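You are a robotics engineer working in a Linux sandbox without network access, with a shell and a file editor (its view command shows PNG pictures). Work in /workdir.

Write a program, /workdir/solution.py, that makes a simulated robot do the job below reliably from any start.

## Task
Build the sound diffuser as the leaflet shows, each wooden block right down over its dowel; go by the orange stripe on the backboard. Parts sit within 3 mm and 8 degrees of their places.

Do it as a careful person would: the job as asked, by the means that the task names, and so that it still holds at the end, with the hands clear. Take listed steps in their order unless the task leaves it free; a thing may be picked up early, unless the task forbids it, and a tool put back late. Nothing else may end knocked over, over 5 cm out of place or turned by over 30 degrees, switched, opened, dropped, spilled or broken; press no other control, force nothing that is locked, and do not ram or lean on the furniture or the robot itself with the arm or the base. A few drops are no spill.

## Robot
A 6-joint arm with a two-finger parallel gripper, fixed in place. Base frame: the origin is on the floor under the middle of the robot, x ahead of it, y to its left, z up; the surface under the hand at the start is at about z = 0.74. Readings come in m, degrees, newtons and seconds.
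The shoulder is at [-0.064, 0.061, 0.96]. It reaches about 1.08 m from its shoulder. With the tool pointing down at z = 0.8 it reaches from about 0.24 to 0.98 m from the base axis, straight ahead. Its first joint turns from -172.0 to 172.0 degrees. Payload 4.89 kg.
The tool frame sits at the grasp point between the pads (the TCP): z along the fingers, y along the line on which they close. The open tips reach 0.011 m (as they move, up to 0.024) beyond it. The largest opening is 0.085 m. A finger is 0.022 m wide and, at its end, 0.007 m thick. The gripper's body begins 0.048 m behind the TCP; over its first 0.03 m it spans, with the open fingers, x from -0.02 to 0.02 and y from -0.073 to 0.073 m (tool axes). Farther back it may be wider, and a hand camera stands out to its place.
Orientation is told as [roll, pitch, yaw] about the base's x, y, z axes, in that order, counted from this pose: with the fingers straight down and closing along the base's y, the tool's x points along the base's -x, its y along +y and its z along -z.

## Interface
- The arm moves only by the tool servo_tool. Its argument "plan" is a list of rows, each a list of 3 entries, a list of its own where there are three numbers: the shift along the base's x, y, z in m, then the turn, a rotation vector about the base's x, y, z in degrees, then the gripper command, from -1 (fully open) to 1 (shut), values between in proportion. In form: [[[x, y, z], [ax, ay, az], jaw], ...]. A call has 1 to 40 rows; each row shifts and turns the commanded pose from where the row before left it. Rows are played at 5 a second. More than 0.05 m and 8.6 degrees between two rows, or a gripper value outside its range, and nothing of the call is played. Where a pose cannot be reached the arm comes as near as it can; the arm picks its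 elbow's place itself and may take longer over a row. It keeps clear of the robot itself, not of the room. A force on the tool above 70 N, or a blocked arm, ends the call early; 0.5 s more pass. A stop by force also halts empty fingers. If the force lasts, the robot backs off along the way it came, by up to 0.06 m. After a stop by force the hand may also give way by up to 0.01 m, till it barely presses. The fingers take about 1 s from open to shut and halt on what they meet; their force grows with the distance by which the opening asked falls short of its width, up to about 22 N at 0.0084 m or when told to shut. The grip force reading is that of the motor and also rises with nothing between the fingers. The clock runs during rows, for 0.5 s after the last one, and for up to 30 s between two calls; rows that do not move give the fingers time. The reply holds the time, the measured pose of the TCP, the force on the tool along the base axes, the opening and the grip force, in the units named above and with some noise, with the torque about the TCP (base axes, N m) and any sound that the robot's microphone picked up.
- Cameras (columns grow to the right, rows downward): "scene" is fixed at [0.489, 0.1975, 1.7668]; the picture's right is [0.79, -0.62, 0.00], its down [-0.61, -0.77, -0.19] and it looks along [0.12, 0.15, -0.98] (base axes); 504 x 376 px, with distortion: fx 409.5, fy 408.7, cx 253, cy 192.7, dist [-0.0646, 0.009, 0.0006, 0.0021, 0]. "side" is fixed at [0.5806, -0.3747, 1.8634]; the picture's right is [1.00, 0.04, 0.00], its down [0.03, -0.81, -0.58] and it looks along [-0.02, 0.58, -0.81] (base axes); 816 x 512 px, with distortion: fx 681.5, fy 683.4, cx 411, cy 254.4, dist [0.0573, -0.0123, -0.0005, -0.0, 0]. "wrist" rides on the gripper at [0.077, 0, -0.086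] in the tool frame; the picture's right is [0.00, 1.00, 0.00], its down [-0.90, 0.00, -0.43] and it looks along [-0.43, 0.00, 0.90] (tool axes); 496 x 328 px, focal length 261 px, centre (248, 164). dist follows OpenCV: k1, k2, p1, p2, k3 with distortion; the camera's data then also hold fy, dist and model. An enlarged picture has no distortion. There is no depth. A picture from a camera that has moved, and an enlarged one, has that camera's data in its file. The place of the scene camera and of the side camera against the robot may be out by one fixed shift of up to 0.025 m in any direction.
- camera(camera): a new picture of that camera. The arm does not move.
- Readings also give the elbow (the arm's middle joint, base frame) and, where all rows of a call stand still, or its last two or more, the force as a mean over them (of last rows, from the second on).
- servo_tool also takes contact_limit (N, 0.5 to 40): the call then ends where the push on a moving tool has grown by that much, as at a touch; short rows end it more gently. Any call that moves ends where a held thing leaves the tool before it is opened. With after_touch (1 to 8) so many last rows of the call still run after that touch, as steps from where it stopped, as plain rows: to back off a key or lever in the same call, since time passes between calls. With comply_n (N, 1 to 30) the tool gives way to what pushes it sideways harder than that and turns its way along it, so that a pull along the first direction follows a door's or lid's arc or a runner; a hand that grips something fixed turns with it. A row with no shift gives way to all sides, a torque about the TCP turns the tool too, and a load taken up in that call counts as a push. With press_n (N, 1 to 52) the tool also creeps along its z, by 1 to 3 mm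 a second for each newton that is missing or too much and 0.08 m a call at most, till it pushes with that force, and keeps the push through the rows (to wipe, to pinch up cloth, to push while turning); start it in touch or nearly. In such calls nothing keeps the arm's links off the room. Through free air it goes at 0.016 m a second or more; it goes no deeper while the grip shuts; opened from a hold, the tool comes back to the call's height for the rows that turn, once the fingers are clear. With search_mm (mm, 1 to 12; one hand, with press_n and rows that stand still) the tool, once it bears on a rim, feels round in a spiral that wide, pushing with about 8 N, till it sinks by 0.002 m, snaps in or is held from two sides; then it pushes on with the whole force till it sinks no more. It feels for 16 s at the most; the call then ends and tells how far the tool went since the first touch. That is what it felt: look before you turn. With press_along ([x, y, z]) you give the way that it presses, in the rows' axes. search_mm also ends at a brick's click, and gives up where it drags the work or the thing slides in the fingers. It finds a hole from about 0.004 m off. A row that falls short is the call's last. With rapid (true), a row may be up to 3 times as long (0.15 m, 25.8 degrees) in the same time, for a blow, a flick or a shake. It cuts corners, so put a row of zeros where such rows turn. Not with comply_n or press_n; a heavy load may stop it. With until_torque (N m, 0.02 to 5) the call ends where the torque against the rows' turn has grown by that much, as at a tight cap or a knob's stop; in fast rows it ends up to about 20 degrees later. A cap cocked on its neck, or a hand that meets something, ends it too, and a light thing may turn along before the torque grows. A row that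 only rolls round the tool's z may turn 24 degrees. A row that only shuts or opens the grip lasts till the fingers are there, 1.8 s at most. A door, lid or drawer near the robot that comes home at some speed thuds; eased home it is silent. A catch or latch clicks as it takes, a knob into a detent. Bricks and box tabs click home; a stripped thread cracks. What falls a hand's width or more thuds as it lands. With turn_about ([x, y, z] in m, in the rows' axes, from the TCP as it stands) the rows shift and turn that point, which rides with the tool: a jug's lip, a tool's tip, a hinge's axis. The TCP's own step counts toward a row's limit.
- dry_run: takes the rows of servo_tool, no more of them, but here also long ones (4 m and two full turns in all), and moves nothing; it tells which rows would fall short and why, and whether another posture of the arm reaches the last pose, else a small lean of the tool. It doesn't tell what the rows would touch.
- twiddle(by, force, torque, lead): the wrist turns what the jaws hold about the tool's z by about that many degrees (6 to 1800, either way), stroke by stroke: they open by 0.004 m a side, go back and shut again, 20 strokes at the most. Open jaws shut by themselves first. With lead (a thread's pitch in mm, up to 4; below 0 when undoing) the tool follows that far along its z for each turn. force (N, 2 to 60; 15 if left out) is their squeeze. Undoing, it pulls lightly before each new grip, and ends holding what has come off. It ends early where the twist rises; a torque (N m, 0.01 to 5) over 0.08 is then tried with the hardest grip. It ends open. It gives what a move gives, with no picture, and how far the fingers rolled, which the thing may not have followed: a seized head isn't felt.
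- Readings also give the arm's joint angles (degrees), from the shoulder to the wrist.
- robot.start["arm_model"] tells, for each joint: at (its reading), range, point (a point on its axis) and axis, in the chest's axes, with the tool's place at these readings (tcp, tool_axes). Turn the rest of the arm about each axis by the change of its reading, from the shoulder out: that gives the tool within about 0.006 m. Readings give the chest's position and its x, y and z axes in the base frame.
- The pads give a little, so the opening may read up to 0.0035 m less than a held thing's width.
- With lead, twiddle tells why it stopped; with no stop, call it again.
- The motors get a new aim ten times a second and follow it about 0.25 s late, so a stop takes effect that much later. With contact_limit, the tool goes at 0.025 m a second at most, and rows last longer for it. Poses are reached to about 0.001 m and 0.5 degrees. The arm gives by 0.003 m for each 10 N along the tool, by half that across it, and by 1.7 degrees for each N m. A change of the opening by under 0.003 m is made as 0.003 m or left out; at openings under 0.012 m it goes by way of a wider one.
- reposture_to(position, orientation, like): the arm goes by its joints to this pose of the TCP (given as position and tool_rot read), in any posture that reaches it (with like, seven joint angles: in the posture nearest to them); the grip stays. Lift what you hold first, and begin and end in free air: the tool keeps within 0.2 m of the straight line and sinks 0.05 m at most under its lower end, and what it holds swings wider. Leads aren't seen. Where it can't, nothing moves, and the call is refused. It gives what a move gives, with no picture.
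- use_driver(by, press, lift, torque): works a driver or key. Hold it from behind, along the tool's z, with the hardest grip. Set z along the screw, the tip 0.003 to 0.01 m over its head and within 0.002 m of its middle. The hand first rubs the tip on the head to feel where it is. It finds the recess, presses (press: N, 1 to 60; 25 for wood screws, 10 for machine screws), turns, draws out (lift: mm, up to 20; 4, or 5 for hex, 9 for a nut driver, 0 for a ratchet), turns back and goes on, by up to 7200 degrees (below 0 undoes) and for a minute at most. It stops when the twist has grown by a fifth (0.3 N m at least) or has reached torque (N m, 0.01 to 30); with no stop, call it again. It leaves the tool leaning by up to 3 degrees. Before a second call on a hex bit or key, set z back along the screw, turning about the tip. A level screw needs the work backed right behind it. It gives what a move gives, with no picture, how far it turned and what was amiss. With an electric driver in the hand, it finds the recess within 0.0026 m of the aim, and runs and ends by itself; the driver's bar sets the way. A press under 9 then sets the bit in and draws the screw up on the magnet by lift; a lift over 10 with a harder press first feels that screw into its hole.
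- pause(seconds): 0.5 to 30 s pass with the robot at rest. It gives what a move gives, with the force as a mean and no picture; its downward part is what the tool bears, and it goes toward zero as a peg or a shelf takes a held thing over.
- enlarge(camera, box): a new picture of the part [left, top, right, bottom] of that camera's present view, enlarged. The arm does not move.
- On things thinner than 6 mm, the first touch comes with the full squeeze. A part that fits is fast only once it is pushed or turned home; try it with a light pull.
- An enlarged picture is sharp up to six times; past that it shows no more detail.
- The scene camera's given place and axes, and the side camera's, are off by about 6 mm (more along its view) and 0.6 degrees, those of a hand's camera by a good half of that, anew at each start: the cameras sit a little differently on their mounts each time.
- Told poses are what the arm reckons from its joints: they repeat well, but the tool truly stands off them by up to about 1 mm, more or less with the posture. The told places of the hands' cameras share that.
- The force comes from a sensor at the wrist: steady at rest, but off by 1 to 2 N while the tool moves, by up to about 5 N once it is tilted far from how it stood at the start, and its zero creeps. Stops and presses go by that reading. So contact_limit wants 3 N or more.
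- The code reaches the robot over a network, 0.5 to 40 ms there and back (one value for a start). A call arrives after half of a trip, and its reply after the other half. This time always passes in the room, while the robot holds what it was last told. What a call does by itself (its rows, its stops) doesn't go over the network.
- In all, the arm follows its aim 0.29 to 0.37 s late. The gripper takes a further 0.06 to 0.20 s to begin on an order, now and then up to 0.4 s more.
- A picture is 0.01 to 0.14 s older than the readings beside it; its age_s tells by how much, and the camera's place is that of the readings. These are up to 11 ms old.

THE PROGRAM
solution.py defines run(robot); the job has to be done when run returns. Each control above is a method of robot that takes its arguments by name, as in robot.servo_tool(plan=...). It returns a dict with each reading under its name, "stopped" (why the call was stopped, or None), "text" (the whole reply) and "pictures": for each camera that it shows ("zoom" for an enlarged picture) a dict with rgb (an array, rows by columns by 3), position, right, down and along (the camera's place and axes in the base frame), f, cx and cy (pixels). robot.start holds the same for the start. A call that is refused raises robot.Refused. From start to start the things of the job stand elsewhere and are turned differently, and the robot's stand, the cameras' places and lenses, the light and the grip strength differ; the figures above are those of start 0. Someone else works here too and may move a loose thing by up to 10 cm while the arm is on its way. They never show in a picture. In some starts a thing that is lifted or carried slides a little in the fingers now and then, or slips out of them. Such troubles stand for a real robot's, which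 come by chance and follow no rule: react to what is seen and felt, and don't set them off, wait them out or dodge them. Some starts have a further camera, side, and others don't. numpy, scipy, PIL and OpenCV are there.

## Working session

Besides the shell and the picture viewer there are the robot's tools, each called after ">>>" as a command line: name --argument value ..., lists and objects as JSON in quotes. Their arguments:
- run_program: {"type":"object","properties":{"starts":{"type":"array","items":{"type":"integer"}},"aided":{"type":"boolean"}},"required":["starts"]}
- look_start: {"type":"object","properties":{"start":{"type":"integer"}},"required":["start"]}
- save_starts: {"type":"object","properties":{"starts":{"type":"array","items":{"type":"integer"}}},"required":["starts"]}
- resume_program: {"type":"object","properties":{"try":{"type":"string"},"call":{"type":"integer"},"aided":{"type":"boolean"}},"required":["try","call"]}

Start 0 reads:
time: 0.0
position: [0.172, 0.5314, 1.0735]
tool_rot: [0.0, 0.0, 0.0]
contact_force: [0.0, 0.0, 0.0]
torque: [0.0, 0.0, 0.0]
width: 0.0851
grasp_force: 0.1
joint angles: [63.8, 5.4, 0.0, 94.5, 100.0, 90.0, 63.8]
elbow: [0.0711, 0.0389, 1.3829]
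chest position: [0.0002, 0.0002, 0.96]
chest axes: [[1.0, 0.0, 0.0], [0.0, 1.0, 0.0], [0.0, 0.0, 1.0]]
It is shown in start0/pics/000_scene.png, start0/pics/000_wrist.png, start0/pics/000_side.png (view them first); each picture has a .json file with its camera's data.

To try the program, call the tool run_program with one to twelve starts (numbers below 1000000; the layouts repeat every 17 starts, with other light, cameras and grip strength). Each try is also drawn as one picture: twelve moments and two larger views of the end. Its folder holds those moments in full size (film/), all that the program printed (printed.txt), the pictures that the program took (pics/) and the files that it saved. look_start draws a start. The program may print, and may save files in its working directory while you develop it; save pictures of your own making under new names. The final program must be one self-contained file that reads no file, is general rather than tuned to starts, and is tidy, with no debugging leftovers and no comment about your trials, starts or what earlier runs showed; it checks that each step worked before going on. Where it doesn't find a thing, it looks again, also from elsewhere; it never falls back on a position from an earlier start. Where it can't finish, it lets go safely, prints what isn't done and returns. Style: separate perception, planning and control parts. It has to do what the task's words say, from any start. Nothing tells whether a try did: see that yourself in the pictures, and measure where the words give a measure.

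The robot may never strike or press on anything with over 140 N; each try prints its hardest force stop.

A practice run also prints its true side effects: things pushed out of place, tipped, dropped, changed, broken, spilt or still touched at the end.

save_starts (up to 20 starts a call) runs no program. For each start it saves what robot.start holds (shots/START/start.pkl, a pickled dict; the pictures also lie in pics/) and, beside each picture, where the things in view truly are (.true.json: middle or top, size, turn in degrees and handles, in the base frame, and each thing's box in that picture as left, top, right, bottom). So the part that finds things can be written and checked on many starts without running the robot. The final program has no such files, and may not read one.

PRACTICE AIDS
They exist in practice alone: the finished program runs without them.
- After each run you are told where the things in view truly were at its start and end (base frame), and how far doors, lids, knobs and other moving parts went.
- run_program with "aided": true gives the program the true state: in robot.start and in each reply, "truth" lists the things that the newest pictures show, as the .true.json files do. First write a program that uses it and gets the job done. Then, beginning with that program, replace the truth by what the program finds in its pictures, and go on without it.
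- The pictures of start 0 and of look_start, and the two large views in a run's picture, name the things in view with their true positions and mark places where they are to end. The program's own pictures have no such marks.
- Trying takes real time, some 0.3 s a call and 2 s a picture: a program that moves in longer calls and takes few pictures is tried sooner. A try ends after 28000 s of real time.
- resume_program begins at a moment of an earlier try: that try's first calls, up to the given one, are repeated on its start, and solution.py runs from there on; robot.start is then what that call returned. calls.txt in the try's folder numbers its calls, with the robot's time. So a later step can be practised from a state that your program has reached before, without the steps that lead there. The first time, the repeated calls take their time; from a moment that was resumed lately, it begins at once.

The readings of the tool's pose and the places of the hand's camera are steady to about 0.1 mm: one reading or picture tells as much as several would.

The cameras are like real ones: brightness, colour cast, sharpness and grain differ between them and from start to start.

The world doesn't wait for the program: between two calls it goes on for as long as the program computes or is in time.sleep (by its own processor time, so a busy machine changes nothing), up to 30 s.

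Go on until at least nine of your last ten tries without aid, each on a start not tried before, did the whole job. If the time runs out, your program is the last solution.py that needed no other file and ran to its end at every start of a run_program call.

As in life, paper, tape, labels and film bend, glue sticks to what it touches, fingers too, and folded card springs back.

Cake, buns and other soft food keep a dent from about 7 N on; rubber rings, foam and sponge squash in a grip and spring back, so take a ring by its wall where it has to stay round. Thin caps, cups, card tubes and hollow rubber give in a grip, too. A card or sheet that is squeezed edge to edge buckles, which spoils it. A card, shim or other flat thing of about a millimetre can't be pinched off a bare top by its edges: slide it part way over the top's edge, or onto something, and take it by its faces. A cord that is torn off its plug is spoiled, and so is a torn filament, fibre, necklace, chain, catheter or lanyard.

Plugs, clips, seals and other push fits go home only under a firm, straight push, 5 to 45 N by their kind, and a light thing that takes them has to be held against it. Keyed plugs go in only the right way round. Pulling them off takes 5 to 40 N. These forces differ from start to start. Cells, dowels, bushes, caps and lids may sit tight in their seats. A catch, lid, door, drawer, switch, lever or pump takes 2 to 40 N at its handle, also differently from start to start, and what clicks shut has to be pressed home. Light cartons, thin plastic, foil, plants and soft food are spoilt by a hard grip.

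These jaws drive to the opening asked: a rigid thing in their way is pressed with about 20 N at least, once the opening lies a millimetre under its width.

```bash
cd /workdir; ls -laR . | head -50; cat start0/pics/*.json; nproc; python3 -c "import cv2,scipy,numpy;print(cv2.__version__,scipy.__version__,numpy.__version__)"
```

```text
.:
total 16
drwxr-xr-x  4 agent agent 4096 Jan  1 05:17 .
drwxr-xr-x 22 root  root  4096 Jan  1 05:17 ..
drwxr-xr-x  2 agent agent 4096 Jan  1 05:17 pics
drwxr-xr-x  3 agent agent 4096 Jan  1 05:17 start0

./pics:
total 8
drwxr-xr-x 2 agent agent 4096 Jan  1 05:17 .
drwxr-xr-x 4 agent agent 4096 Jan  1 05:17 ..

./start0:
total 12
drwxr-xr-x 3 agent agent 4096 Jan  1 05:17 .
drwxr-xr-x 4 agent agent 4096 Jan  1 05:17 ..
drwxr-xr-x 2 agent agent 4096 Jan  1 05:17 pics

./start0/pics:
total 1212
drwxr-xr-x 2 agent agent   4096 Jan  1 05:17 .
drwxr-xr-x 3 agent agent   4096 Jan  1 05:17 ..
-rw-r--r-- 1 agent agent    274 Jan  1  1970 000_scene.json
-rw-r--r-- 1 agent agent 294864 Jan  1  1970 000_scene.png
-rw-r--r-- 1 agent agent    273 Jan  1  1970 000_side.json
-rw-r--r-- 1 agent agent 701032 Jan  1  1970 000_side.png
-rw-r--r-- 1 agent agent    193 Jan  1  1970 000_wrist.json
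-rw-r--r-- 1 agent agent 220056 Jan  1  1970 000_wrist.png
{"position": [0.489, 0.1975, 1.7668], "right": [0.7871, -0.6168, 0.0], "down": [-0.6053, -0.7724, -0.1923], "along": [0.1186, 0.1513, -0.9813], "f": 409.5, "cx": 253.0, "cy": 192.7, "fy": 408.7, "dist": [-0.0646, 0.009, 0.0006, 0.0021, 0], "model": "radial", "age_s": 0.124}{"position": [0.5806, -0.3747, 1.8634], "right": [0.9991, 0.0427, 0.0], "down": [0.0348, -0.8139, -0.58], "along": [-0.0248, 0.5795, -0.8146], "f": 681.5, "cx": 411.0, "cy": 254.4, "fy": 683.4, "dist": [0.0573, -0.0123, -0.0005, -0.0, 0], "model": "radial", "age_s": 0.125}{"position": [0.0948, 0.531, 1.1599], "right": [-0.0017, 1.0, 0.0012], "down": [0.9031, 0.001, 0.4294], "along": [0.4294, 0.0017, -0.9031], "f": 260.6, "cx": 248.0, "cy": 164.0, "age_s": 0.133}2
4.12.0 1.16.1 2.3.5
```

View /workdir/start0/pics/000_scene.png

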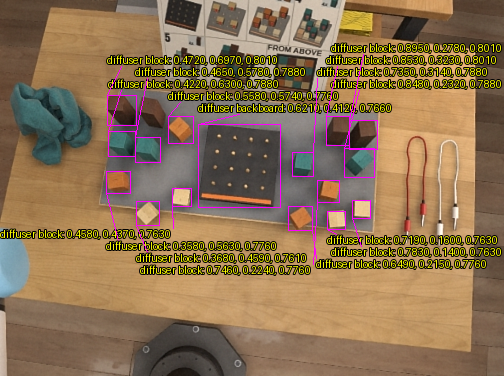

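View /workdir/start0/pics/000_wrist.png

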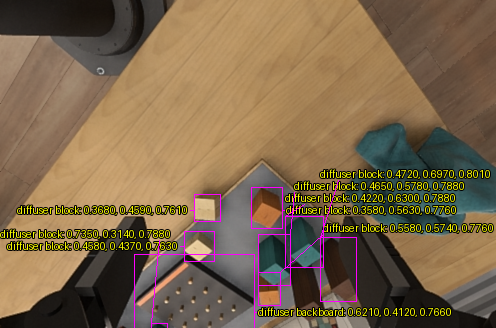

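View /workdir/start0/pics/000_side.png

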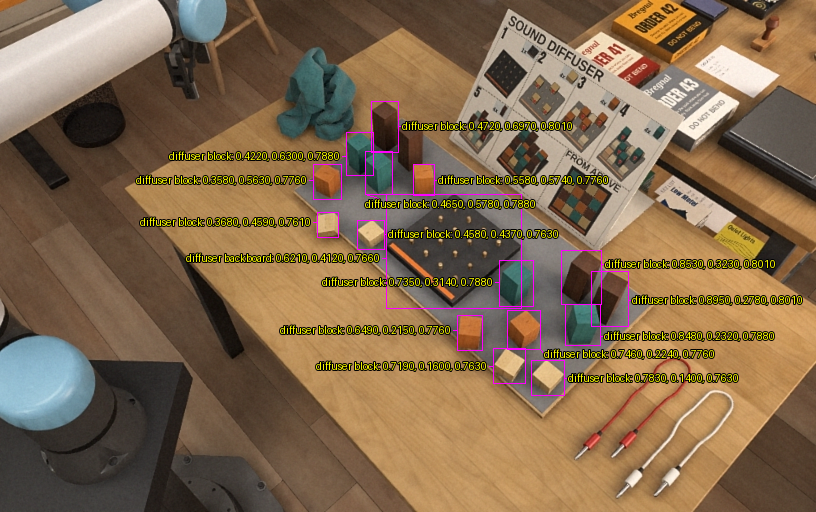

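>>> save_starts --starts '[0,1,2,3,4,5,6,7,8,9,10,11,12,13,14,15,16]'

```text
shots/0: start.pkl, pics/000_scene.true.json, pics/000_wrist.true.json, pics/000_side.true.json
shots/1: start.pkl, pics/000_scene.true.json, pics/000_wrist.true.json, pics/000_side.true.json
shots/2: start.pkl, pics/000_scene.true.json, pics/000_wrist.true.json, pics/000_side.true.json
shots/3: start.pkl, pics/000_scene.true.json, pics/000_wrist.true.json, pics/000_side.true.json
shots/4: start.pkl, pics/000_scene.true.json, pics/000_wrist.true.json, pics/000_side.true.json
shots/5: start.pkl, pics/000_scene.true.json, pics/000_wrist.true.json, pics/000_side.true.json
shots/6: start.pkl, pics/000_scene.true.json, pics/000_wrist.true.json, pics/000_side.true.json
shots/7: start.pkl, pics/000_scene.true.json, pics/000_wrist.true.json, pics/000_side.true.json
shots/8: start.pkl, pics/000_scene.true.json, pics/000_wrist.true.json, pics/000_side.true.json
shots/9: start.pkl, pics/000_scene.true.json, pics/000_wrist.true.json, pics/000_side.true.json
shots/10: start.pkl, pics/000_scene.true.json, pics/000_wrist.true.json, pics/000_side.true.json
shots/11: start.pkl, pics/000_scene.true.json, pics/000_wrist.true.json, pics/000_side.true.json
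shots/12: start.pkl, pics/000_scene.true.json, pics/000_wrist.true.json, pics/000_side.true.json
shots/13: start.pkl, pics/000_scene.true.json, pics/000_wrist.true.json, pics/000_side.true.json
shots/14: start.pkl, pics/000_scene.true.json, pics/000_wrist.true.json, pics/000_side.true.json
shots/15: start.pkl, pics/000_scene.true.json, pics/000_wrist.true.json, pics/000_side.true.json
shots/16: start.pkl, pics/000_scene.true.json, pics/000_wrist.true.json, pics/000_side.true.json
```

```bash
cd /workdir; ls -R shots/0; python3 - <<'E'
import pickle,json
s=pickle.load(open('shots/0/start.pkl','rb'))
for k,v in s.items():
    if k=='pictures':
        for c,p in v.items():
            print(c,{a:(b if a!='rgb' else b.shape) for a,b in p.items()})
    else: print(k,v)
print(open('shots/0/pics/000_scene.true.json').read())
E
```

```text
shots/0:
pics
start.pkl

shots/0/pics:
000_scene.json
000_scene.png
000_scene.true.json
000_side.json
000_side.png
000_side.true.json
000_wrist.json
000_wrist.png
000_wrist.true.json
stopped None
text time: 0.0
position: [0.172, 0.5314, 1.0735]
tool_rot: [0.0, 0.0, 0.0]
contact_force: [0.0, 0.0, 0.0]
torque: [0.0, 0.0, 0.0]
width: 0.0851
grasp_force: 0.1
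joint angles: [63.8, 5.4, 0.0, 94.5, 100.0, 90.0, 63.8]
elbow: [0.0711, 0.0389, 1.3829]
chest position: [0.0002, 0.0002, 0.96]
chest axes: [[1.0, 0.0, 0.0], [0.0, 1.0, 0.0], [0.0, 0.0, 1.0]]
time 0.0
position [0.172, 0.5314, 1.0735]
tool_rot [0.0, 0.0, 0.0]
contact_force [0.0, 0.0, 0.0]
torque [0.0, 0.0, 0.0]
width 0.0851
grasp_force 0.1
joint angles [63.8, 5.4, 0.0, 94.5, 100.0, 90.0, 63.8]
elbow [0.0711, 0.0389, 1.3829]
chest position [0.0002, 0.0002, 0.96]
chest axes [[1.0, 0.0, 0.0], [0.0, 1.0, 0.0], [0.0, 0.0, 1.0]]
scene {'position': array([0.489 , 0.1975, 1.7668]), 'right': array([ 0.7871, -0.6168,  0.    ]), 'down': array([-0.6053, -0.7724, -0.1923]), 'along': array([ 0.1186,  0.1513, -0.9813]), 'f': 409.5, 'cx': 253.0, 'cy': 192.7, 'fy': 408.7, 'dist': array([-0.0646,  0.009 ,  0.0006,  0.0021,  0.    ]), 'model': 'radial', 'age_s': 0.124, 'rgb': (376, 504, 3)}
wrist {'position': array([0.0948, 0.531 , 1.1599]), 'right': array([-0.0017,  1.    ,  0.0012]), 'down': array([0.9031, 0.001 , 0.4294]), 'along': array([ 0.4294,  0.0017, -0.9031]), 'f': 260.6, 'cx': 248.0, 'cy': 164.0, 'age_s': 0.133, 'rgb': (328, 496, 3)}
side {'position': array([ 0.5806, -0.3747,  1.8634]), 'right': array([0.9991, 0.0427, 0.    ]), 'down': array([ 0.0348, -0.8139, -0.58  ]), 'along': array([-0.0248,  0.5795, -0.8146]), 'f': 681.5, 'cx': 411.0, 'cy': 254.4, 'fy': 683.4, 'dist': array([ 0.0573, -0.0123, -0.0005, -0.    ,  0.    ]), 'model': 'radial', 'age_s': 0.125, 'rgb': (512, 816, 3)}
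arm_model {'at': [63.81, 5.39, 0.0, 94.53, 99.96, 90.0, 63.8], 'range': [[-170.0, 170.0], [-95.0, 112.0], [0.0, 0.0], [2.0, 164.0], [-66.0, 273.0], [-170.0, 170.0], [-175.0, 175.0]], 'point': [[0.06, 0.0, 0.0], [-0.0638, 0.0609, 0.0], [-0.0638, 0.0609, 0.0], [0.0713, 0.0389, 0.4231], [0.2417, 0.3854, 0.3556], [0.1278, 0.4415, 0.3556], [0.1719, 0.5312, 0.2556]], 'axis': [[0.0, 0.0, 1.0], [-0.8974, 0.4413, 0.0], [0.0, 0.0, 0.0], [-0.8974, 0.4413, 0.0], [0.8974, -0.4413, 0.0], [-0.4413, -0.8974, -0.0006], [0.0003, 0.0005, -1.0]], 'slides': [False, False, False, False, False, False, False], 'tcp': [0.172, 0.5313, 0.1136], 'tool_axes': [[-1.0, -0.0002, -0.0003], [-0.0002, 1.0, 0.0005], [0.0003, 0.0005, -1.0]]}
{"time_s": 0.0, "things": [{"name": "diffuser backboard", "centre": [0.621, 0.412, 0.766], "size": [0.184, 0.192, 0.03], "yaw": -44.0, "tilt": 0, "foot_top_z": [0.751, 0.781], "box": [198, 124, 280, 207]}, {"name": "diffuser block", "centre": [0.458, 0.437, 0.763], "size": [0.038, 0.038, 0.025], "yaw": 134.0, "tilt": 0, "foot_top_z": [0.751, 0.776], "box": [172, 188, 191, 206]}, {"name": "diffuser block", "centre": [0.719, 0.16, 0.763], "size": [0.038, 0.038, 0.025], "yaw": -34.0, "tilt": 0, "foot_top_z": [0.751, 0.776], "box": [327, 211, 345, 229]}, {"name": "diffuser block", "centre": [0.783, 0.14, 0.763], "size": [0.038, 0.038, 0.025], "yaw": -43.0, "tilt": 0, "foot_top_z": [0.751, 0.776], "box": [352, 200, 370, 218]}, {"name": "diffuser block", "centre": [0.358, 0.563, 0.776], "size": [0.038, 0.038, 0.05], "yaw": 61.0, "tilt": 0, "foot_top_z": [0.751, 0.801], "box": [106, 171, 130, 193]}, {"name": "diffuser block", "centre": [0.368, 0.459, 0.761], "size": [0.038, 0.038, 0.025], "yaw": -179.0, "tilt": 21, "foot_top_z": [0.74, 0.783], "box": [136, 201, 159, 225]}, {"name":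 "diffuser block", "centre": [0.649, 0.215, 0.776], "size": [0.038, 0.038, 0.05], "yaw": 84.0, "tilt": 0, "foot_top_z": [0.751, 0.801], "box": [288, 206, 312, 230]}, {"name": "diffuser block", "centre": [0.558, 0.574, 0.776], "size": [0.038, 0.038, 0.05], "yaw": -83.0, "tilt": 0, "foot_top_z": [0.751, 0.801], "box": [168, 116, 193, 143]}, {"name": "diffuser block", "centre": [0.746, 0.224, 0.776], "size": [0.038, 0.038, 0.05], "yaw": 128.0, "tilt": 0, "foot_top_z": [0.751, 0.801], "box": [317, 180, 339, 202]}, {"name": "diffuser block", "centre": [0.848, 0.232, 0.788], "size": [0.038, 0.038, 0.075], "yaw": 94.0, "tilt": 0, "foot_top_z": [0.751, 0.826], "box": [344, 148, 374, 177]}, {"name": "diffuser block", "centre": [0.422, 0.63, 0.788], "size": [0.038, 0.038, 0.075], "yaw": 43.0, "tilt": 0, "foot_top_z": [0.751, 0.826], "box": [108, 131, 135, 156]}, {"name": "diffuser block", "centre": [0.465, 0.578, 0.788], "size": [0.038, 0.038, 0.075], "yaw": -46.0, "tilt": 0, "foot_top_z": [0.751, 0.826], "box": [135, 137, 160, 162]}, {"name": "diffuser block", "centre": [0.735, 0.314, 0.788], "size": [0.038, 0.038, 0.075], "yaw": -46.0, "tilt": 0, "foot_top_z": [0.751, 0.826], "box": [292, 152, 313, 176]}, {"name": "diffuser block", "centre": [0.853, 0.323, 0.801], "size": [0.038, 0.038, 0.1], "yaw": -42.0, "tilt": 0, "foot_top_z": [0.751, 0.851], "box": [326, 116, 349, 145]}, {"name": "diffuser block", "centre": [0.895, 0.278, 0.801], "size": [0.038, 0.038, 0.1], "yaw": -33.0, "tilt": 0, "foot_top_z": [0.751, 0.851], "box": [349, 120, 377, 149]}, {"name": "diffuser block", "centre": [0.472, 0.697, 0.801], "size": [0.038, 0.038, 0.1], "yaw": -43.0, "tilt": 0, "foot_top_z": [0.751, 0.851], "box": [107, 95, 136, 125]}]}
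```

```bash
cd /workdir; python3 - <<'E'
import pickle,json,numpy as np
from PIL import Image
ims=[];ims2=[];ims3=[]
for i in range(17):
    s=pickle.load(open(f'shots/{i}/start.pkl','rb'))
    P=s['pictures']
    print(i,s['position'],s['tool_rot'],s['chest position'],s['joint angles'],{c:(p['rgb'].shape[:2],np.round(p['position'],2).tolist(),p['f']) for c,p in P.items()})
    t=json.load(open(f'shots/{i}/pics/000_scene.true.json'))['things']
    b=[x for x in t if 'board' in x['name']]
    print('    ',b, len(t), set(x['name'] for x in t), [ (x['tilt']) for x in t if x['tilt']], set(tuple(x['size']) for x in t))
E
```

```text
0 [0.172, 0.5314, 1.0735] [0.0, 0.0, 0.0] [0.0002, 0.0002, 0.96] [63.8, 5.4, 0.0, 94.5, 100.0, 90.0, 63.8] {'scene': ((376, 504), [0.49, 0.2, 1.77], 409.5), 'wrist': ((328, 496), [0.09, 0.53, 1.16], 260.6), 'side': ((512, 816), [0.58, -0.37, 1.86], 681.5)}
     [{'name': 'diffuser backboard', 'centre': [0.621, 0.412, 0.766], 'size': [0.184, 0.192, 0.03], 'yaw': -44.0, 'tilt': 0, 'foot_top_z': [0.751, 0.781], 'box': [198, 124, 280, 207]}] 16 {'diffuser block', 'diffuser backboard'} [21] {(0.038, 0.038, 0.1), (0.038, 0.038, 0.075), (0.038, 0.038, 0.05), (0.038, 0.038, 0.025), (0.184, 0.192, 0.03)}
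1 [0.3873, 0.5045, 1.0048] [0.1, 0.0, 0.1] [-0.0, -0.0, 0.96] [44.1, 15.5, 0.0, 92.7, 108.3, 90.0, 44.1] {'scene': ((376, 504), [0.59, 0.08, 1.77], 350.9), 'wrist': ((328, 496), [0.31, 0.5, 1.09], 260.6), 'side': ((512, 816), [0.78, -0.66, 1.66], 681.5)}
     [{'name': 'diffuser backboard', 'centre': [0.667, 0.354, 0.766], 'size': [0.184, 0.192, 0.03], 'yaw': 136.0, 'tilt': 0, 'foot_top_z': [0.751, 0.781], 'box': [183, 126, 257, 200]}] 16 {'diffuser block', 'diffuser backboard'} [19] {(0.038, 0.038, 0.1), (0.038, 0.038, 0.075), (0.038, 0.038, 0.05), (0.038, 0.038, 0.025), (0.184, 0.192, 0.03)}
2 [0.1109, 0.4264, 1.0799] [0.0, 0.0, 0.0] [0.0001, 0.0001, 0.9601] [65.0, -10.8, 0.0, 109.0, 98.1, 90.0, 65.0] {'scene': ((376, 504), [0.61, 0.26, 1.81], 370.7), 'wrist': ((328, 496), [0.03, 0.43, 1.17], 260.6), 'side': ((512, 816), [0.93, -0.22, 1.41], 643.7)}
     [{'name': 'diffuser backboard', 'centre': [0.658, 0.517, 0.766], 'size': [0.184, 0.192, 0.03], 'yaw': -45.0, 'tilt': 0, 'foot_top_z': [0.751, 0.781], 'box': [281, 157, 358, 231]}] 16 {'diffuser block', 'diffuser backboard'} [23] {(0.038, 0.038, 0.1), (0.038, 0.038, 0.075), (0.038, 0.038, 0.05), (0.038, 0.038, 0.025), (0.184, 0.192, 0.03)}
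3 [0.5731, -0.0781, 1.0007] [0.0, 0.0, 0.1] [-0.0001, -0.0001, 0.9599] [-23.6, 4.8, 0.0, 106.3, 111.1, 90.0, -23.7] {'scene': ((376, 504), [0.61, 0.16, 1.79], 355.8), 'wrist': ((328, 496), [0.5, -0.08, 1.09], 260.6), 'side': ((512, 816), [0.0, 0.57, 1.58], 605.9)}
     [{'name': 'diffuser backboard', 'centre': [0.693, 0.482, 0.766], 'size': [0.184, 0.192, 0.03], 'yaw': -45.0, 'tilt': 0, 'foot_top_z': [0.751, 0.781], 'box': [196, 112, 280, 194]}] 16 {'diffuser block', 'diffuser backboard'} [90] {(0.038, 0.038, 0.1), (0.038, 0.038, 0.075), (0.038, 0.038, 0.05), (0.038, 0.038, 0.025), (0.184, 0.192, 0.03)}
4 [0.554, 0.0829, 1.0241] [0.0, 0.0, 0.1] [0.0, 0.0001, 0.9599] [-6.0, 1.2, 0.0, 106.4, 107.7, 90.0, -6.0] {'scene': ((376, 504), [0.39, 0.33, 1.75], 465.0), 'wrist': ((328, 496), [0.48, 0.08, 1.11], 260.6), 'side': ((512, 816), [0.82, -0.04, 1.54], 637.1)}
     [{'name': 'diffuser backboard', 'centre': [0.591, 0.512, 0.766], 'size': [0.184, 0.192, 0.03], 'yaw': -45.0, 'tilt': 0, 'foot_top_z': [0.751, 0.781], 'box': [178, 161, 278, 261]}] 16 {'diffuser block', 'diffuser backboard'} [26] {(0.038, 0.038, 0.1), (0.038, 0.038, 0.075), (0.038, 0.038, 0.05), (0.038, 0.038, 0.025), (0.184, 0.192, 0.03)}
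5 [0.3973, 0.2886, 1.0173] [0.0, 0.1, 0.1] [0.0, -0.0001, 0.96] [22.9, -6.6, 0.0, 114.9, 108.2, 90.0, 22.8] {'scene': ((376, 504), [0.44, 0.24, 1.76], 389.3), 'wrist': ((328, 496), [0.32, 0.29, 1.1], 260.6), 'side': ((512, 816), [0.7, -0.28, 1.42], 627.5)}
     [{'name': 'diffuser backboard', 'centre': [0.597, 0.456, 0.766], 'size': [0.184, 0.192, 0.03], 'yaw': -135.0, 'tilt': 0, 'foot_top_z': [0.751, 0.781], 'box': [191, 125, 266, 196]}] 16 {'diffuser block', 'diffuser backboard'} [20, 19] {(0.038, 0.038, 0.1), (0.038, 0.038, 0.075), (0.038, 0.038, 0.05), (0.038, 0.038, 0.025), (0.184, 0.192, 0.03)}
6 [0.4482, 0.2882, 0.993] [0.0, 0.1, 0.1] [-0.0001, -0.0001, 0.96] [20.4, 0.3, 0.0, 112.1, 112.4, 89.9, 20.4] {'scene': ((376, 504), [0.36, 0.24, 1.71], 434.1), 'wrist': ((328, 496), [0.37, 0.29, 1.08], 260.6), 'side': ((512, 816), [0.79, -0.13, 1.54], 582.8)}
     [{'name': 'diffuser backboard', 'centre': [0.658, 0.446, 0.766], 'size': [0.184, 0.192, 0.03], 'yaw': -45.0, 'tilt': 0, 'foot_top_z': [0.751, 0.781], 'box': [163, 155, 266, 257]}] 16 {'diffuser block', 'diffuser backboard'} [26, 18] {(0.038, 0.038, 0.1), (0.038, 0.038, 0.075), (0.038, 0.038, 0.05), (0.038, 0.038, 0.025), (0.184, 0.192, 0.03)}
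7 [0.5406, -0.1367, 1.0485] [0.0, 0.0, 0.0] [0.0001, 0.0001, 0.9601] [-31.4, 0.1, 0.0, 103.8, 104.0, 90.0, -31.4] {'scene': ((376, 504), [0.51, 0.12, 1.82], 454.9), 'wrist': ((328, 496), [0.46, -0.14, 1.13], 260.6), 'side': ((512, 816), [0.89, -0.39, 1.39], 681.5)}
     [{'name': 'diffuser backboard', 'centre': [0.693, 0.482, 0.766], 'size': [0.184, 0.192, 0.03], 'yaw': -45.0, 'tilt': 0, 'foot_top_z': [0.751, 0.781], 'box': [193, 132, 282, 218]}] 16 {'diffuser block', 'diffuser backboard'} [90] {(0.038, 0.038, 0.1), (0.038, 0.038, 0.075), (0.038, 0.038, 0.05), (0.038, 0.038, 0.025), (0.184, 0.192, 0.03)}
8 [0.401, 0.3061, 1.0101] [0.0, 0.0, 0.0] [-0.0001, 0.0002, 0.96] [24.9, -4.2, 0.0, 113.8, 109.6, 90.0, 24.8] {'scene': ((376, 504), [0.39, 0.32, 1.73], 441.3), 'wrist': ((328, 496), [0.32, 0.31, 1.1], 260.6), 'side': ((512, 816), [0.06, 0.79, 1.51], 491.1)}
     [{'name': 'diffuser backboard', 'centre': [0.587, 0.517, 0.766], 'size': [0.184, 0.192, 0.03], 'yaw': -45.0, 'tilt': 0, 'foot_top_z': [0.751, 0.781], 'box': [169, 162, 272, 267]}] 16 {'diffuser block', 'diffuser backboard'} [] {(0.038, 0.038, 0.1), (0.038, 0.038, 0.075), (0.038, 0.038, 0.05), (0.038, 0.038, 0.025), (0.184, 0.192, 0.03)}
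9 [0.4101, 0.4121, 1.0527] [0.0, 0.0, 0.0] [0.0, -0.0001, 0.9599] [35.3, 5.6, 0.0, 97.4, 103.0, 90.0, 35.3] {'scene': ((376, 504), [0.33, 0.49, 1.72], 361.5), 'wrist': ((328, 496), [0.33, 0.41, 1.14], 260.6), 'side': ((512, 816), [0.67, -0.19, 1.53], 562.4)}
     [{'name': 'diffuser backboard', 'centre': [0.658, 0.446, 0.766], 'size': [0.184, 0.192, 0.03], 'yaw': -45.0, 'tilt': 0, 'foot_top_z': [0.751, 0.781], 'box': [176, 167, 266, 251]}] 16 {'diffuser block', 'diffuser backboard'} [] {(0.038, 0.038, 0.1), (0.038, 0.038, 0.075), (0.038, 0.038, 0.05), (0.038, 0.038, 0.025), (0.184, 0.192, 0.03)}
10 [0.4354, 0.4479, 1.0377] [0.1, 0.0, 0.0] [-0.0, 0.0002, 0.9598] [36.8, 12.0, 0.0, 92.1, 104.2, 90.0, 36.8] {'scene': ((376, 504), [0.58, 0.19, 1.74], 357.5), 'wrist': ((328, 496), [0.36, 0.45, 1.12], 260.6), 'side': ((512, 816), [0.56, -0.33, 1.38], 681.5)}
     [{'name': 'diffuser backboard', 'centre': [0.623, 0.411, 0.766], 'size': [0.184, 0.192, 0.03], 'yaw': -45.0, 'tilt': 0, 'foot_top_z': [0.751, 0.781], 'box': [180, 135, 259, 214]}] 16 {'diffuser block', 'diffuser backboard'} [] {(0.038, 0.038, 0.1), (0.038, 0.038, 0.075), (0.038, 0.038, 0.05), (0.038, 0.038, 0.025), (0.184, 0.192, 0.03)}
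11 [0.2981, 0.5127, 1.0067] [0.0, 0.0, 0.1] [0.0001, -0.0002, 0.9602] [51.4, 10.7, 0.0, 98.5, 109.2, 90.0, 51.3] {'scene': ((376, 504), [0.56, 0.55, 1.76], 354.9), 'wrist': ((328, 496), [0.22, 0.51, 1.09], 260.6), 'side': ((512, 816), [0.48, -0.22, 1.51], 585.6)}
     [{'name': 'diffuser backboard', 'centre': [0.517, 0.446, 0.766], 'size': [0.184, 0.192, 0.03], 'yaw': -45.0, 'tilt': 0, 'foot_top_z': [0.751, 0.781], 'box': [206, 194, 291, 280]}] 16 {'diffuser block', 'diffuser backboard'} [29] {(0.038, 0.038, 0.1), (0.038, 0.038, 0.075), (0.038, 0.038, 0.05), (0.038, 0.038, 0.025), (0.184, 0.192, 0.03)}
12 [0.6297, 0.0751, 1.0816] [0.0, -0.1, 0.1] [0.0, 0.0002, 0.96] [-6.0, 9.5, 0.0, 88.6, 98.3, 90.0, -6.1] {'scene': ((376, 504), [0.47, 0.21, 1.76], 355.5), 'wrist': ((328, 496), [0.55, 0.07, 1.17], 260.6), 'side': ((512, 816), [0.96, -0.11, 1.41], 680.4)}
     [{'name': 'diffuser backboard', 'centre': [0.585, 0.578, 0.766], 'size': [0.184, 0.192, 0.03], 'yaw': -45.0, 'tilt': 0, 'foot_top_z': [0.751, 0.781], 'box': [206, 126, 288, 205]}] 16 {'diffuser block', 'diffuser backboard'} [] {(0.038, 0.038, 0.1), (0.038, 0.038, 0.075), (0.038, 0.038, 0.05), (0.038, 0.038, 0.025), (0.184, 0.192, 0.03)}
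13 [0.5729, 0.2008, 1.0327] [0.0, 0.0, -0.1] [-0.0001, 0.0, 0.9599] [7.3, 7.7, 0.0, 98.0, 105.7, 90.0, 7.4] {'scene': ((376, 504), [0.65, 0.11, 1.7], 341.4), 'wrist': ((328, 496), [0.5, 0.2, 1.12], 260.6), 'side': ((512, 816), [-0.15, 0.57, 1.73], 681.5)}
     [{'name': 'diffuser backboard', 'centre': [0.729, 0.446, 0.766], 'size': [0.184, 0.192, 0.03], 'yaw': -45.0, 'tilt': 0, 'foot_top_z': [0.751, 0.781], 'box': [196, 124, 284, 208]}] 16 {'diffuser block', 'diffuser backboard'} [20] {(0.038, 0.038, 0.1), (0.038, 0.038, 0.075), (0.038, 0.038, 0.05), (0.038, 0.038, 0.025), (0.184, 0.192, 0.03)}
14 [0.4366, 0.2549, 1.0934] [0.0, 0.1, 0.0] [0.0, 0.0001, 0.9601] [17.0, -7.4, 0.0, 104.1, 96.7, 90.0, 16.9] {'scene': ((376, 504), [0.55, 0.17, 1.75], 348.0), 'wrist': ((328, 496), [0.36, 0.26, 1.18], 260.6), 'side': ((512, 816), [0.05, 0.51, 1.62], 556.0)}
     [{'name': 'diffuser backboard', 'centre': [0.588, 0.446, 0.766], 'size': [0.184, 0.192, 0.03], 'yaw': -45.0, 'tilt': 0, 'foot_top_z': [0.751, 0.781], 'box': [180, 127, 263, 208]}] 16 {'diffuser block', 'diffuser backboard'} [21] {(0.038, 0.038, 0.1), (0.038, 0.038, 0.075), (0.038, 0.038, 0.05), (0.038, 0.038, 0.025), (0.184, 0.192, 0.03)}
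15 [0.4884, 0.3664, 1.1002] [0.0, 0.0, 0.0] [0.0001, 0.0001, 0.96] [26.8, 7.8, 0.0, 87.9, 95.6, 90.0, 26.8] {'scene': ((376, 504), [0.51, 0.31, 1.76], 376.9), 'wrist': ((328, 496), [0.41, 0.37, 1.19], 260.6), 'side': ((512, 816), [-0.18, 0.69, 1.85], 681.5)}
     [{'name': 'diffuser backboard', 'centre': [0.623, 0.552, 0.766], 'size': [0.184, 0.192, 0.03], 'yaw': -45.0, 'tilt': 0, 'foot_top_z': [0.751, 0.781], 'box': [191, 125, 268, 202]}] 16 {'diffuser block', 'diffuser backboard'} [] {(0.038, 0.038, 0.1), (0.038, 0.038, 0.075), (0.038, 0.038, 0.05), (0.038, 0.038, 0.025), (0.184, 0.192, 0.03)}
16 [0.5599, -0.0301, 1.051] [0.0, 0.0, 0.0] [-0.0, 0.0001, 0.9601] [-19.0, 0.2, 0.0, 103.4, 103.6, 90.0, -18.9] {'scene': ((376, 504), [0.2, 0.46, 1.75], 365.7), 'wrist': ((328, 496), [0.48, -0.03, 1.14], 260.6), 'side': ((512, 816), [0.72, -0.32, 1.89], 681.5)}
     [{'name': 'diffuser backboard', 'centre': [0.512, 0.443, 0.766], 'size': [0.184, 0.192, 0.03], 'yaw': -43.0, 'tilt': 0, 'foot_top_z': [0.751, 0.781], 'box': [170, 167, 258, 250]}] 16 {'diffuser block', 'diffuser backboard'} [] {(0.038, 0.038, 0.1), (0.038, 0.038, 0.075), (0.038, 0.038, 0.05), (0.038, 0.038, 0.025), (0.184, 0.192, 0.03)}
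```

```bash
cd /workdir; mkdir -p v; python3 - <<'E'
import pickle,json,numpy as np
from PIL import Image,ImageDraw
S=[pickle.load(open(f'shots/{i}/start.pkl','rb')) for i in range(17)]
for n,(a,b) in enumerate([(0,9),(9,17)]):
    M=Image.new('RGB',(504*3,376*3))
    for k,i in enumerate(range(a,b)):
        im=Image.fromarray(S[i]['pictures']['scene']['rgb']); ImageDraw.Draw(im).text((5,5),str(i),fill=(255,255,0))
        M.paste(im,((k%3)*504,(k//3)*376))
    M.save(f'v/scene{n}.png')
for n,(a,b) in enumerate([(0,6),(6,12),(12,17)]):
    M=Image.new('RGB',(816*2,512*3))
    for k,i in enumerate(range(a,b)):
        im=Image.fromarray(S[i]['pictures']['side']['rgb']); ImageDraw.Draw(im).text((5,5),str(i),fill=(255,255,0))
        M.paste(im,((k%2)*816,(k//2)*512))
    M.save(f'v/side{n}.png')
E
```

```text
(no output)
```

View /workdir/v/scene0.png

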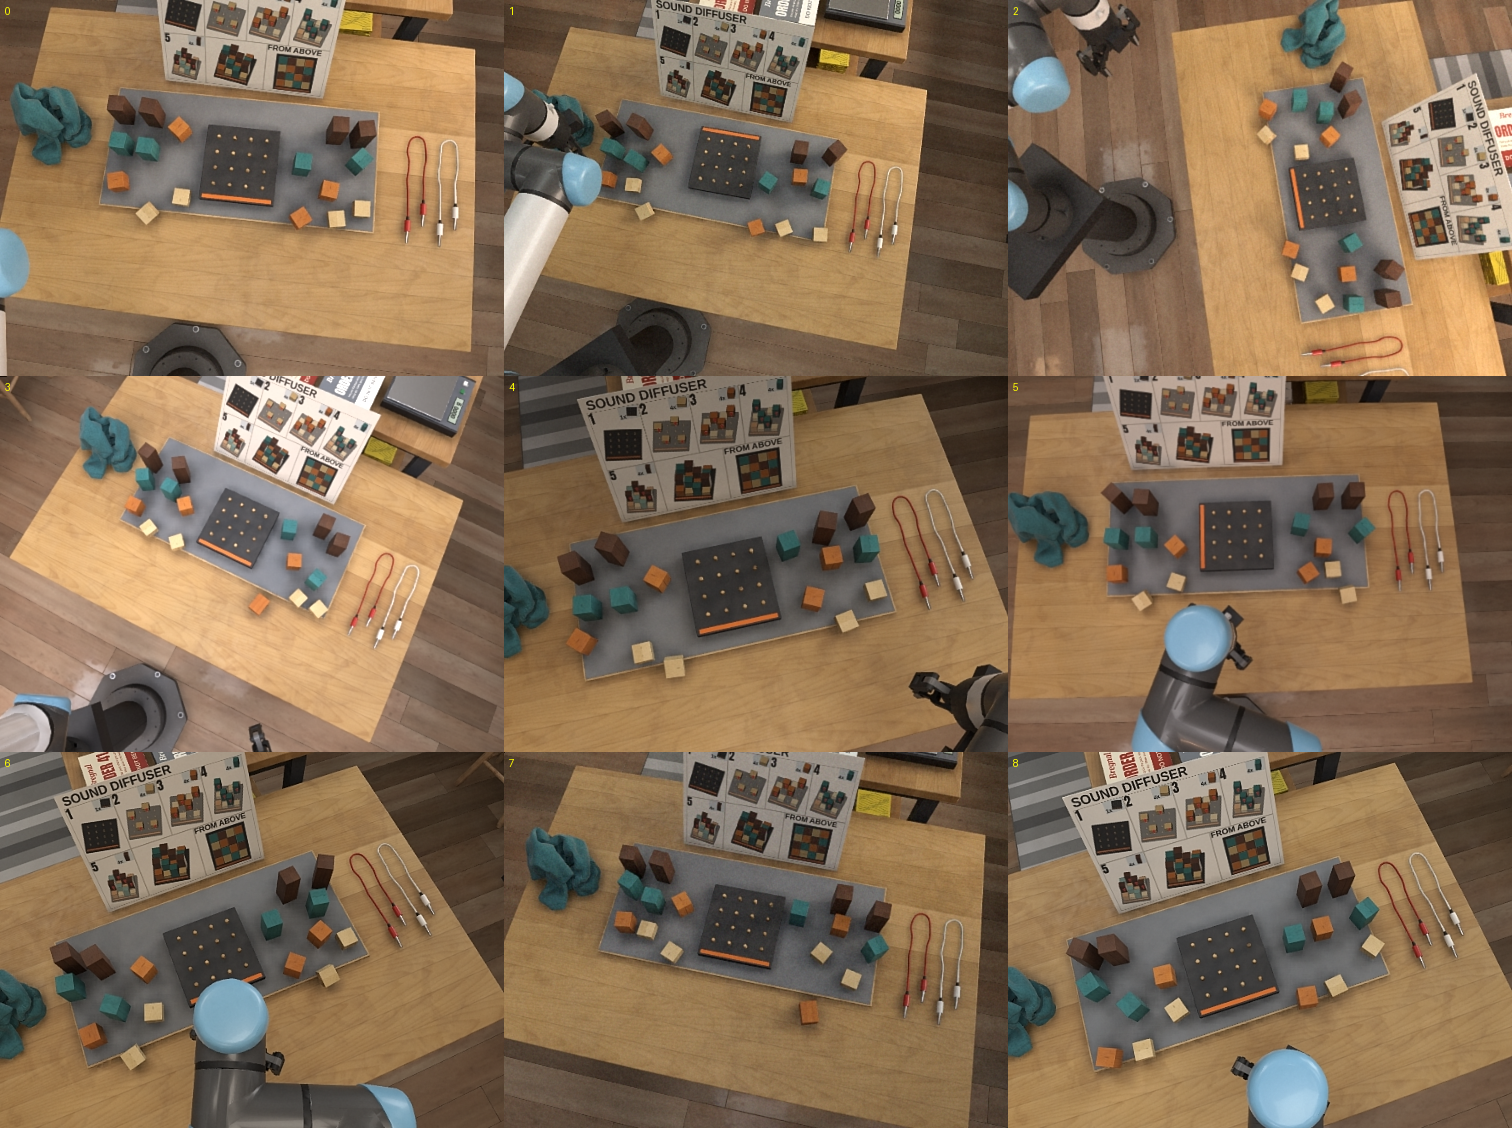

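View /workdir/v/side0.png

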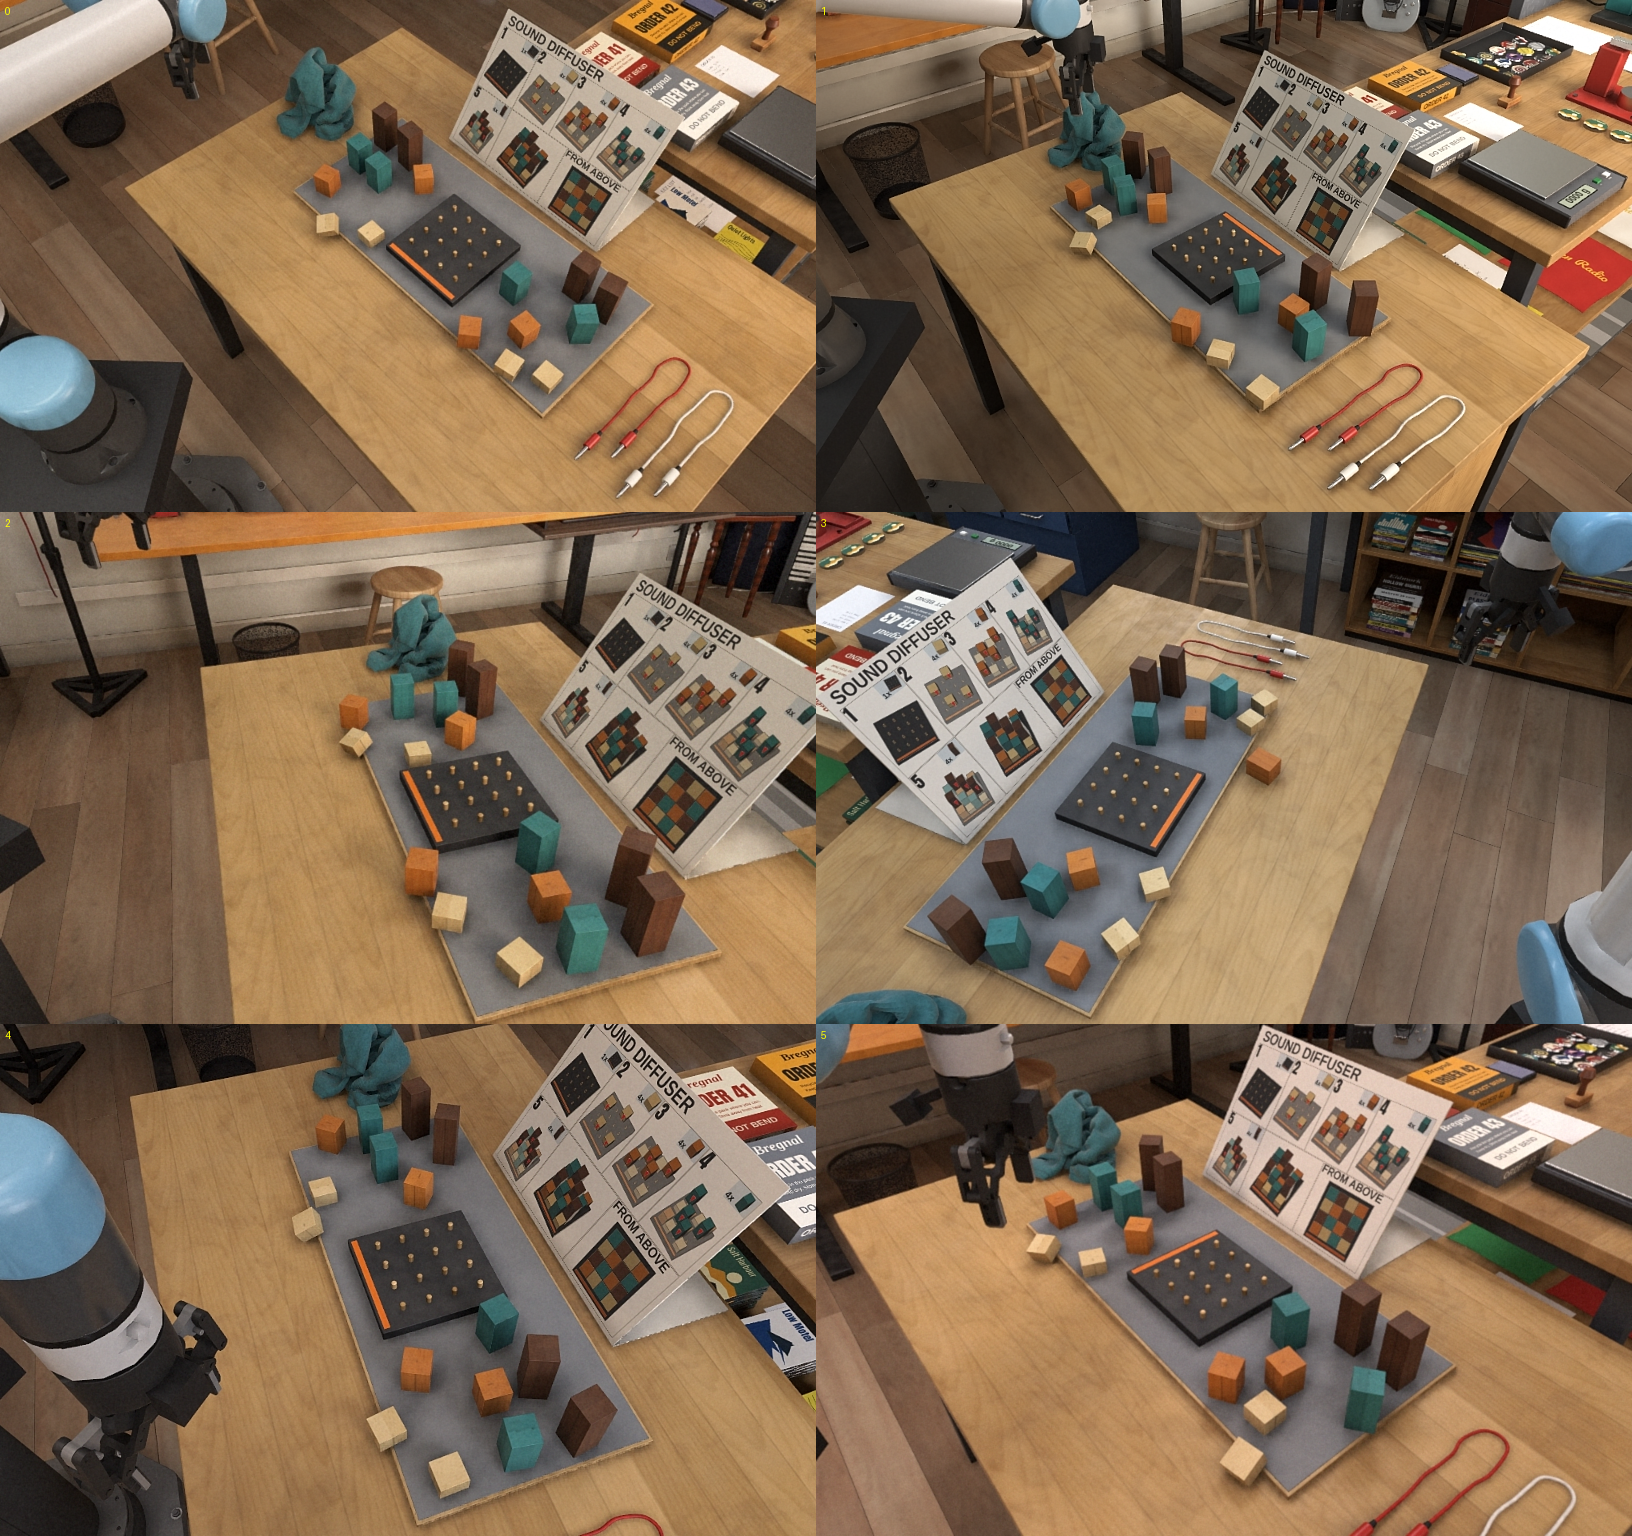

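View /workdir/v/scene1.png

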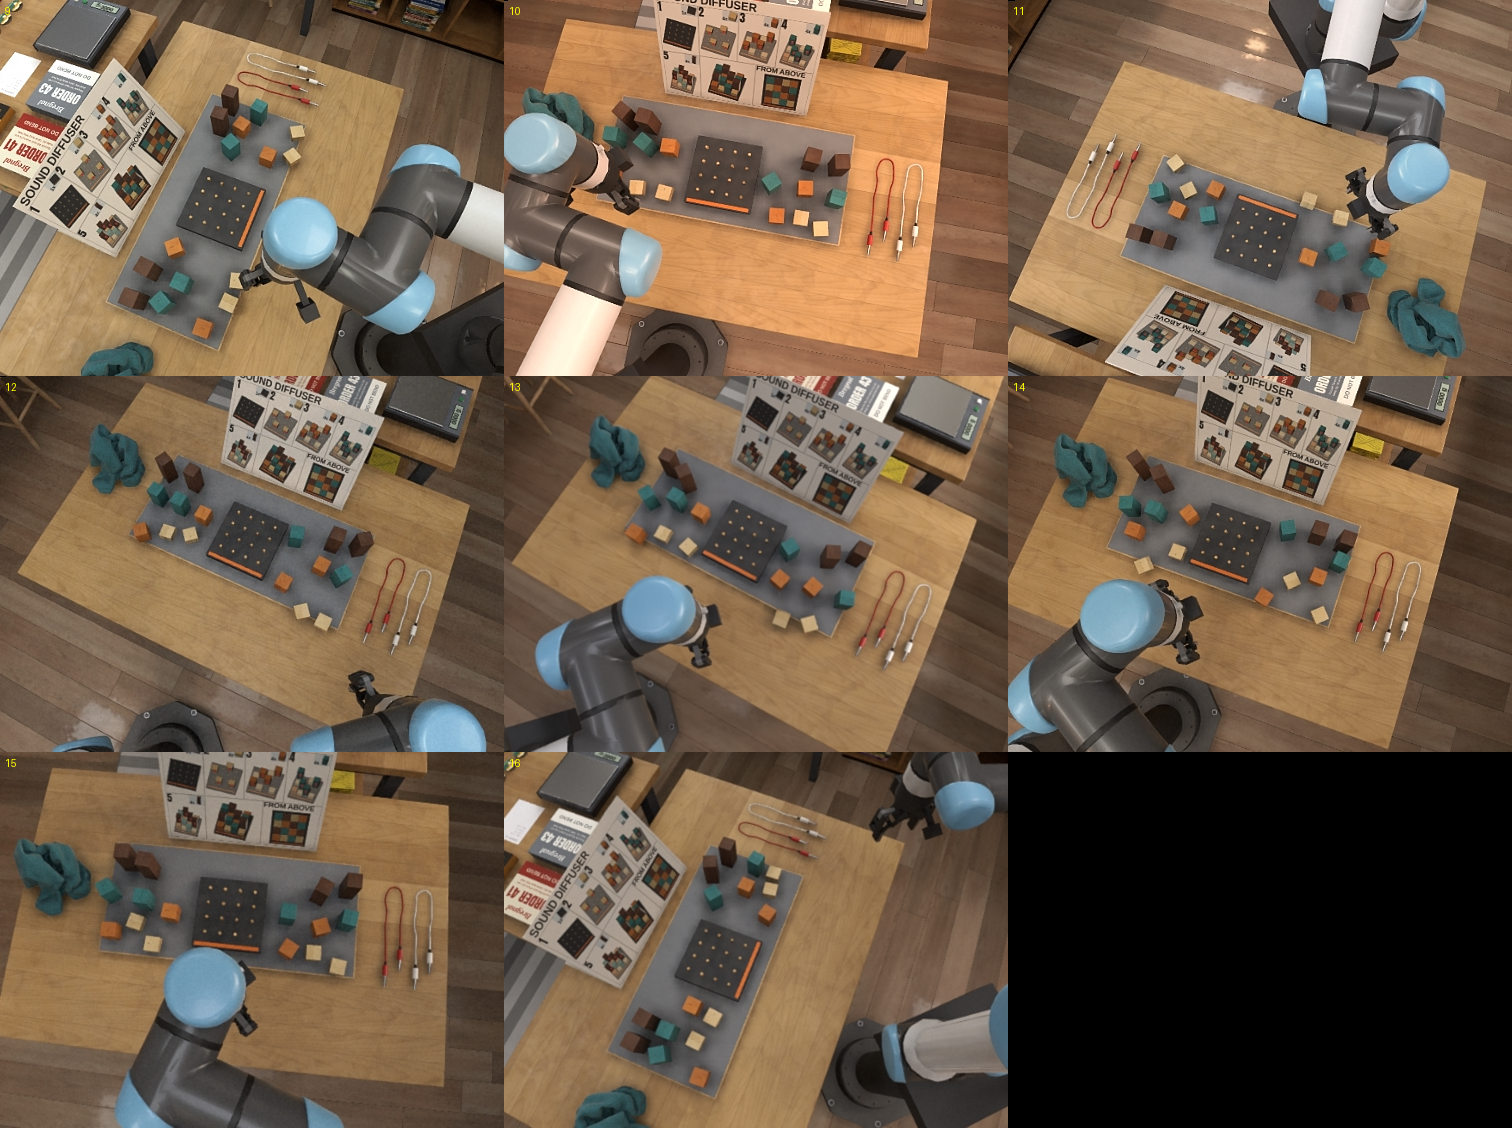

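```bash
cd /workdir; cat > solution.py <<'E'
import pickle, numpy as np
def run(robot):
    out={}
    s=robot.start
    print(s.keys())
    for t in s.get('truth',[]): print(t)
    r=robot.enlarge(camera='side',box=[440,0,700,260]); out['a']=r
    print({k:v for k,v in r.items() if k not in('pictures','truth')})
    print({k:(v if k!='rgb' else v.shape) for k,v in r['pictures']['zoom'].items()})
    r=robot.enlarge(camera='scene',box=[180,100,300,220]); out['b']=r
    print({k:(v if k!='rgb' else v.shape) for k,v in r['pictures']['zoom'].items()})
    r=robot.servo_tool(plan=[[[0.04,-0.015,0],[0,0,5],-1]]*9)
    print(r['text']); print(r['pictures'].keys())
    r=robot.camera(camera='wrist')
    print(r['text']); print(r['pictures'].keys())
    r=robot.enlarge(camera='wrist',box=[148,100,348,300]); out['b']=r
    print({k:(v if k!='rgb' else v.shape) for k,v in r['pictures']['zoom'].items()})
    r=robot.dry_run(plan=[[[0.4,-0.1,-0.2],[0,0,0],-1]])
    print(r)
    print([m for m in dir(robot) if not m.startswith('_')])
E
```

```text
(no output)
```

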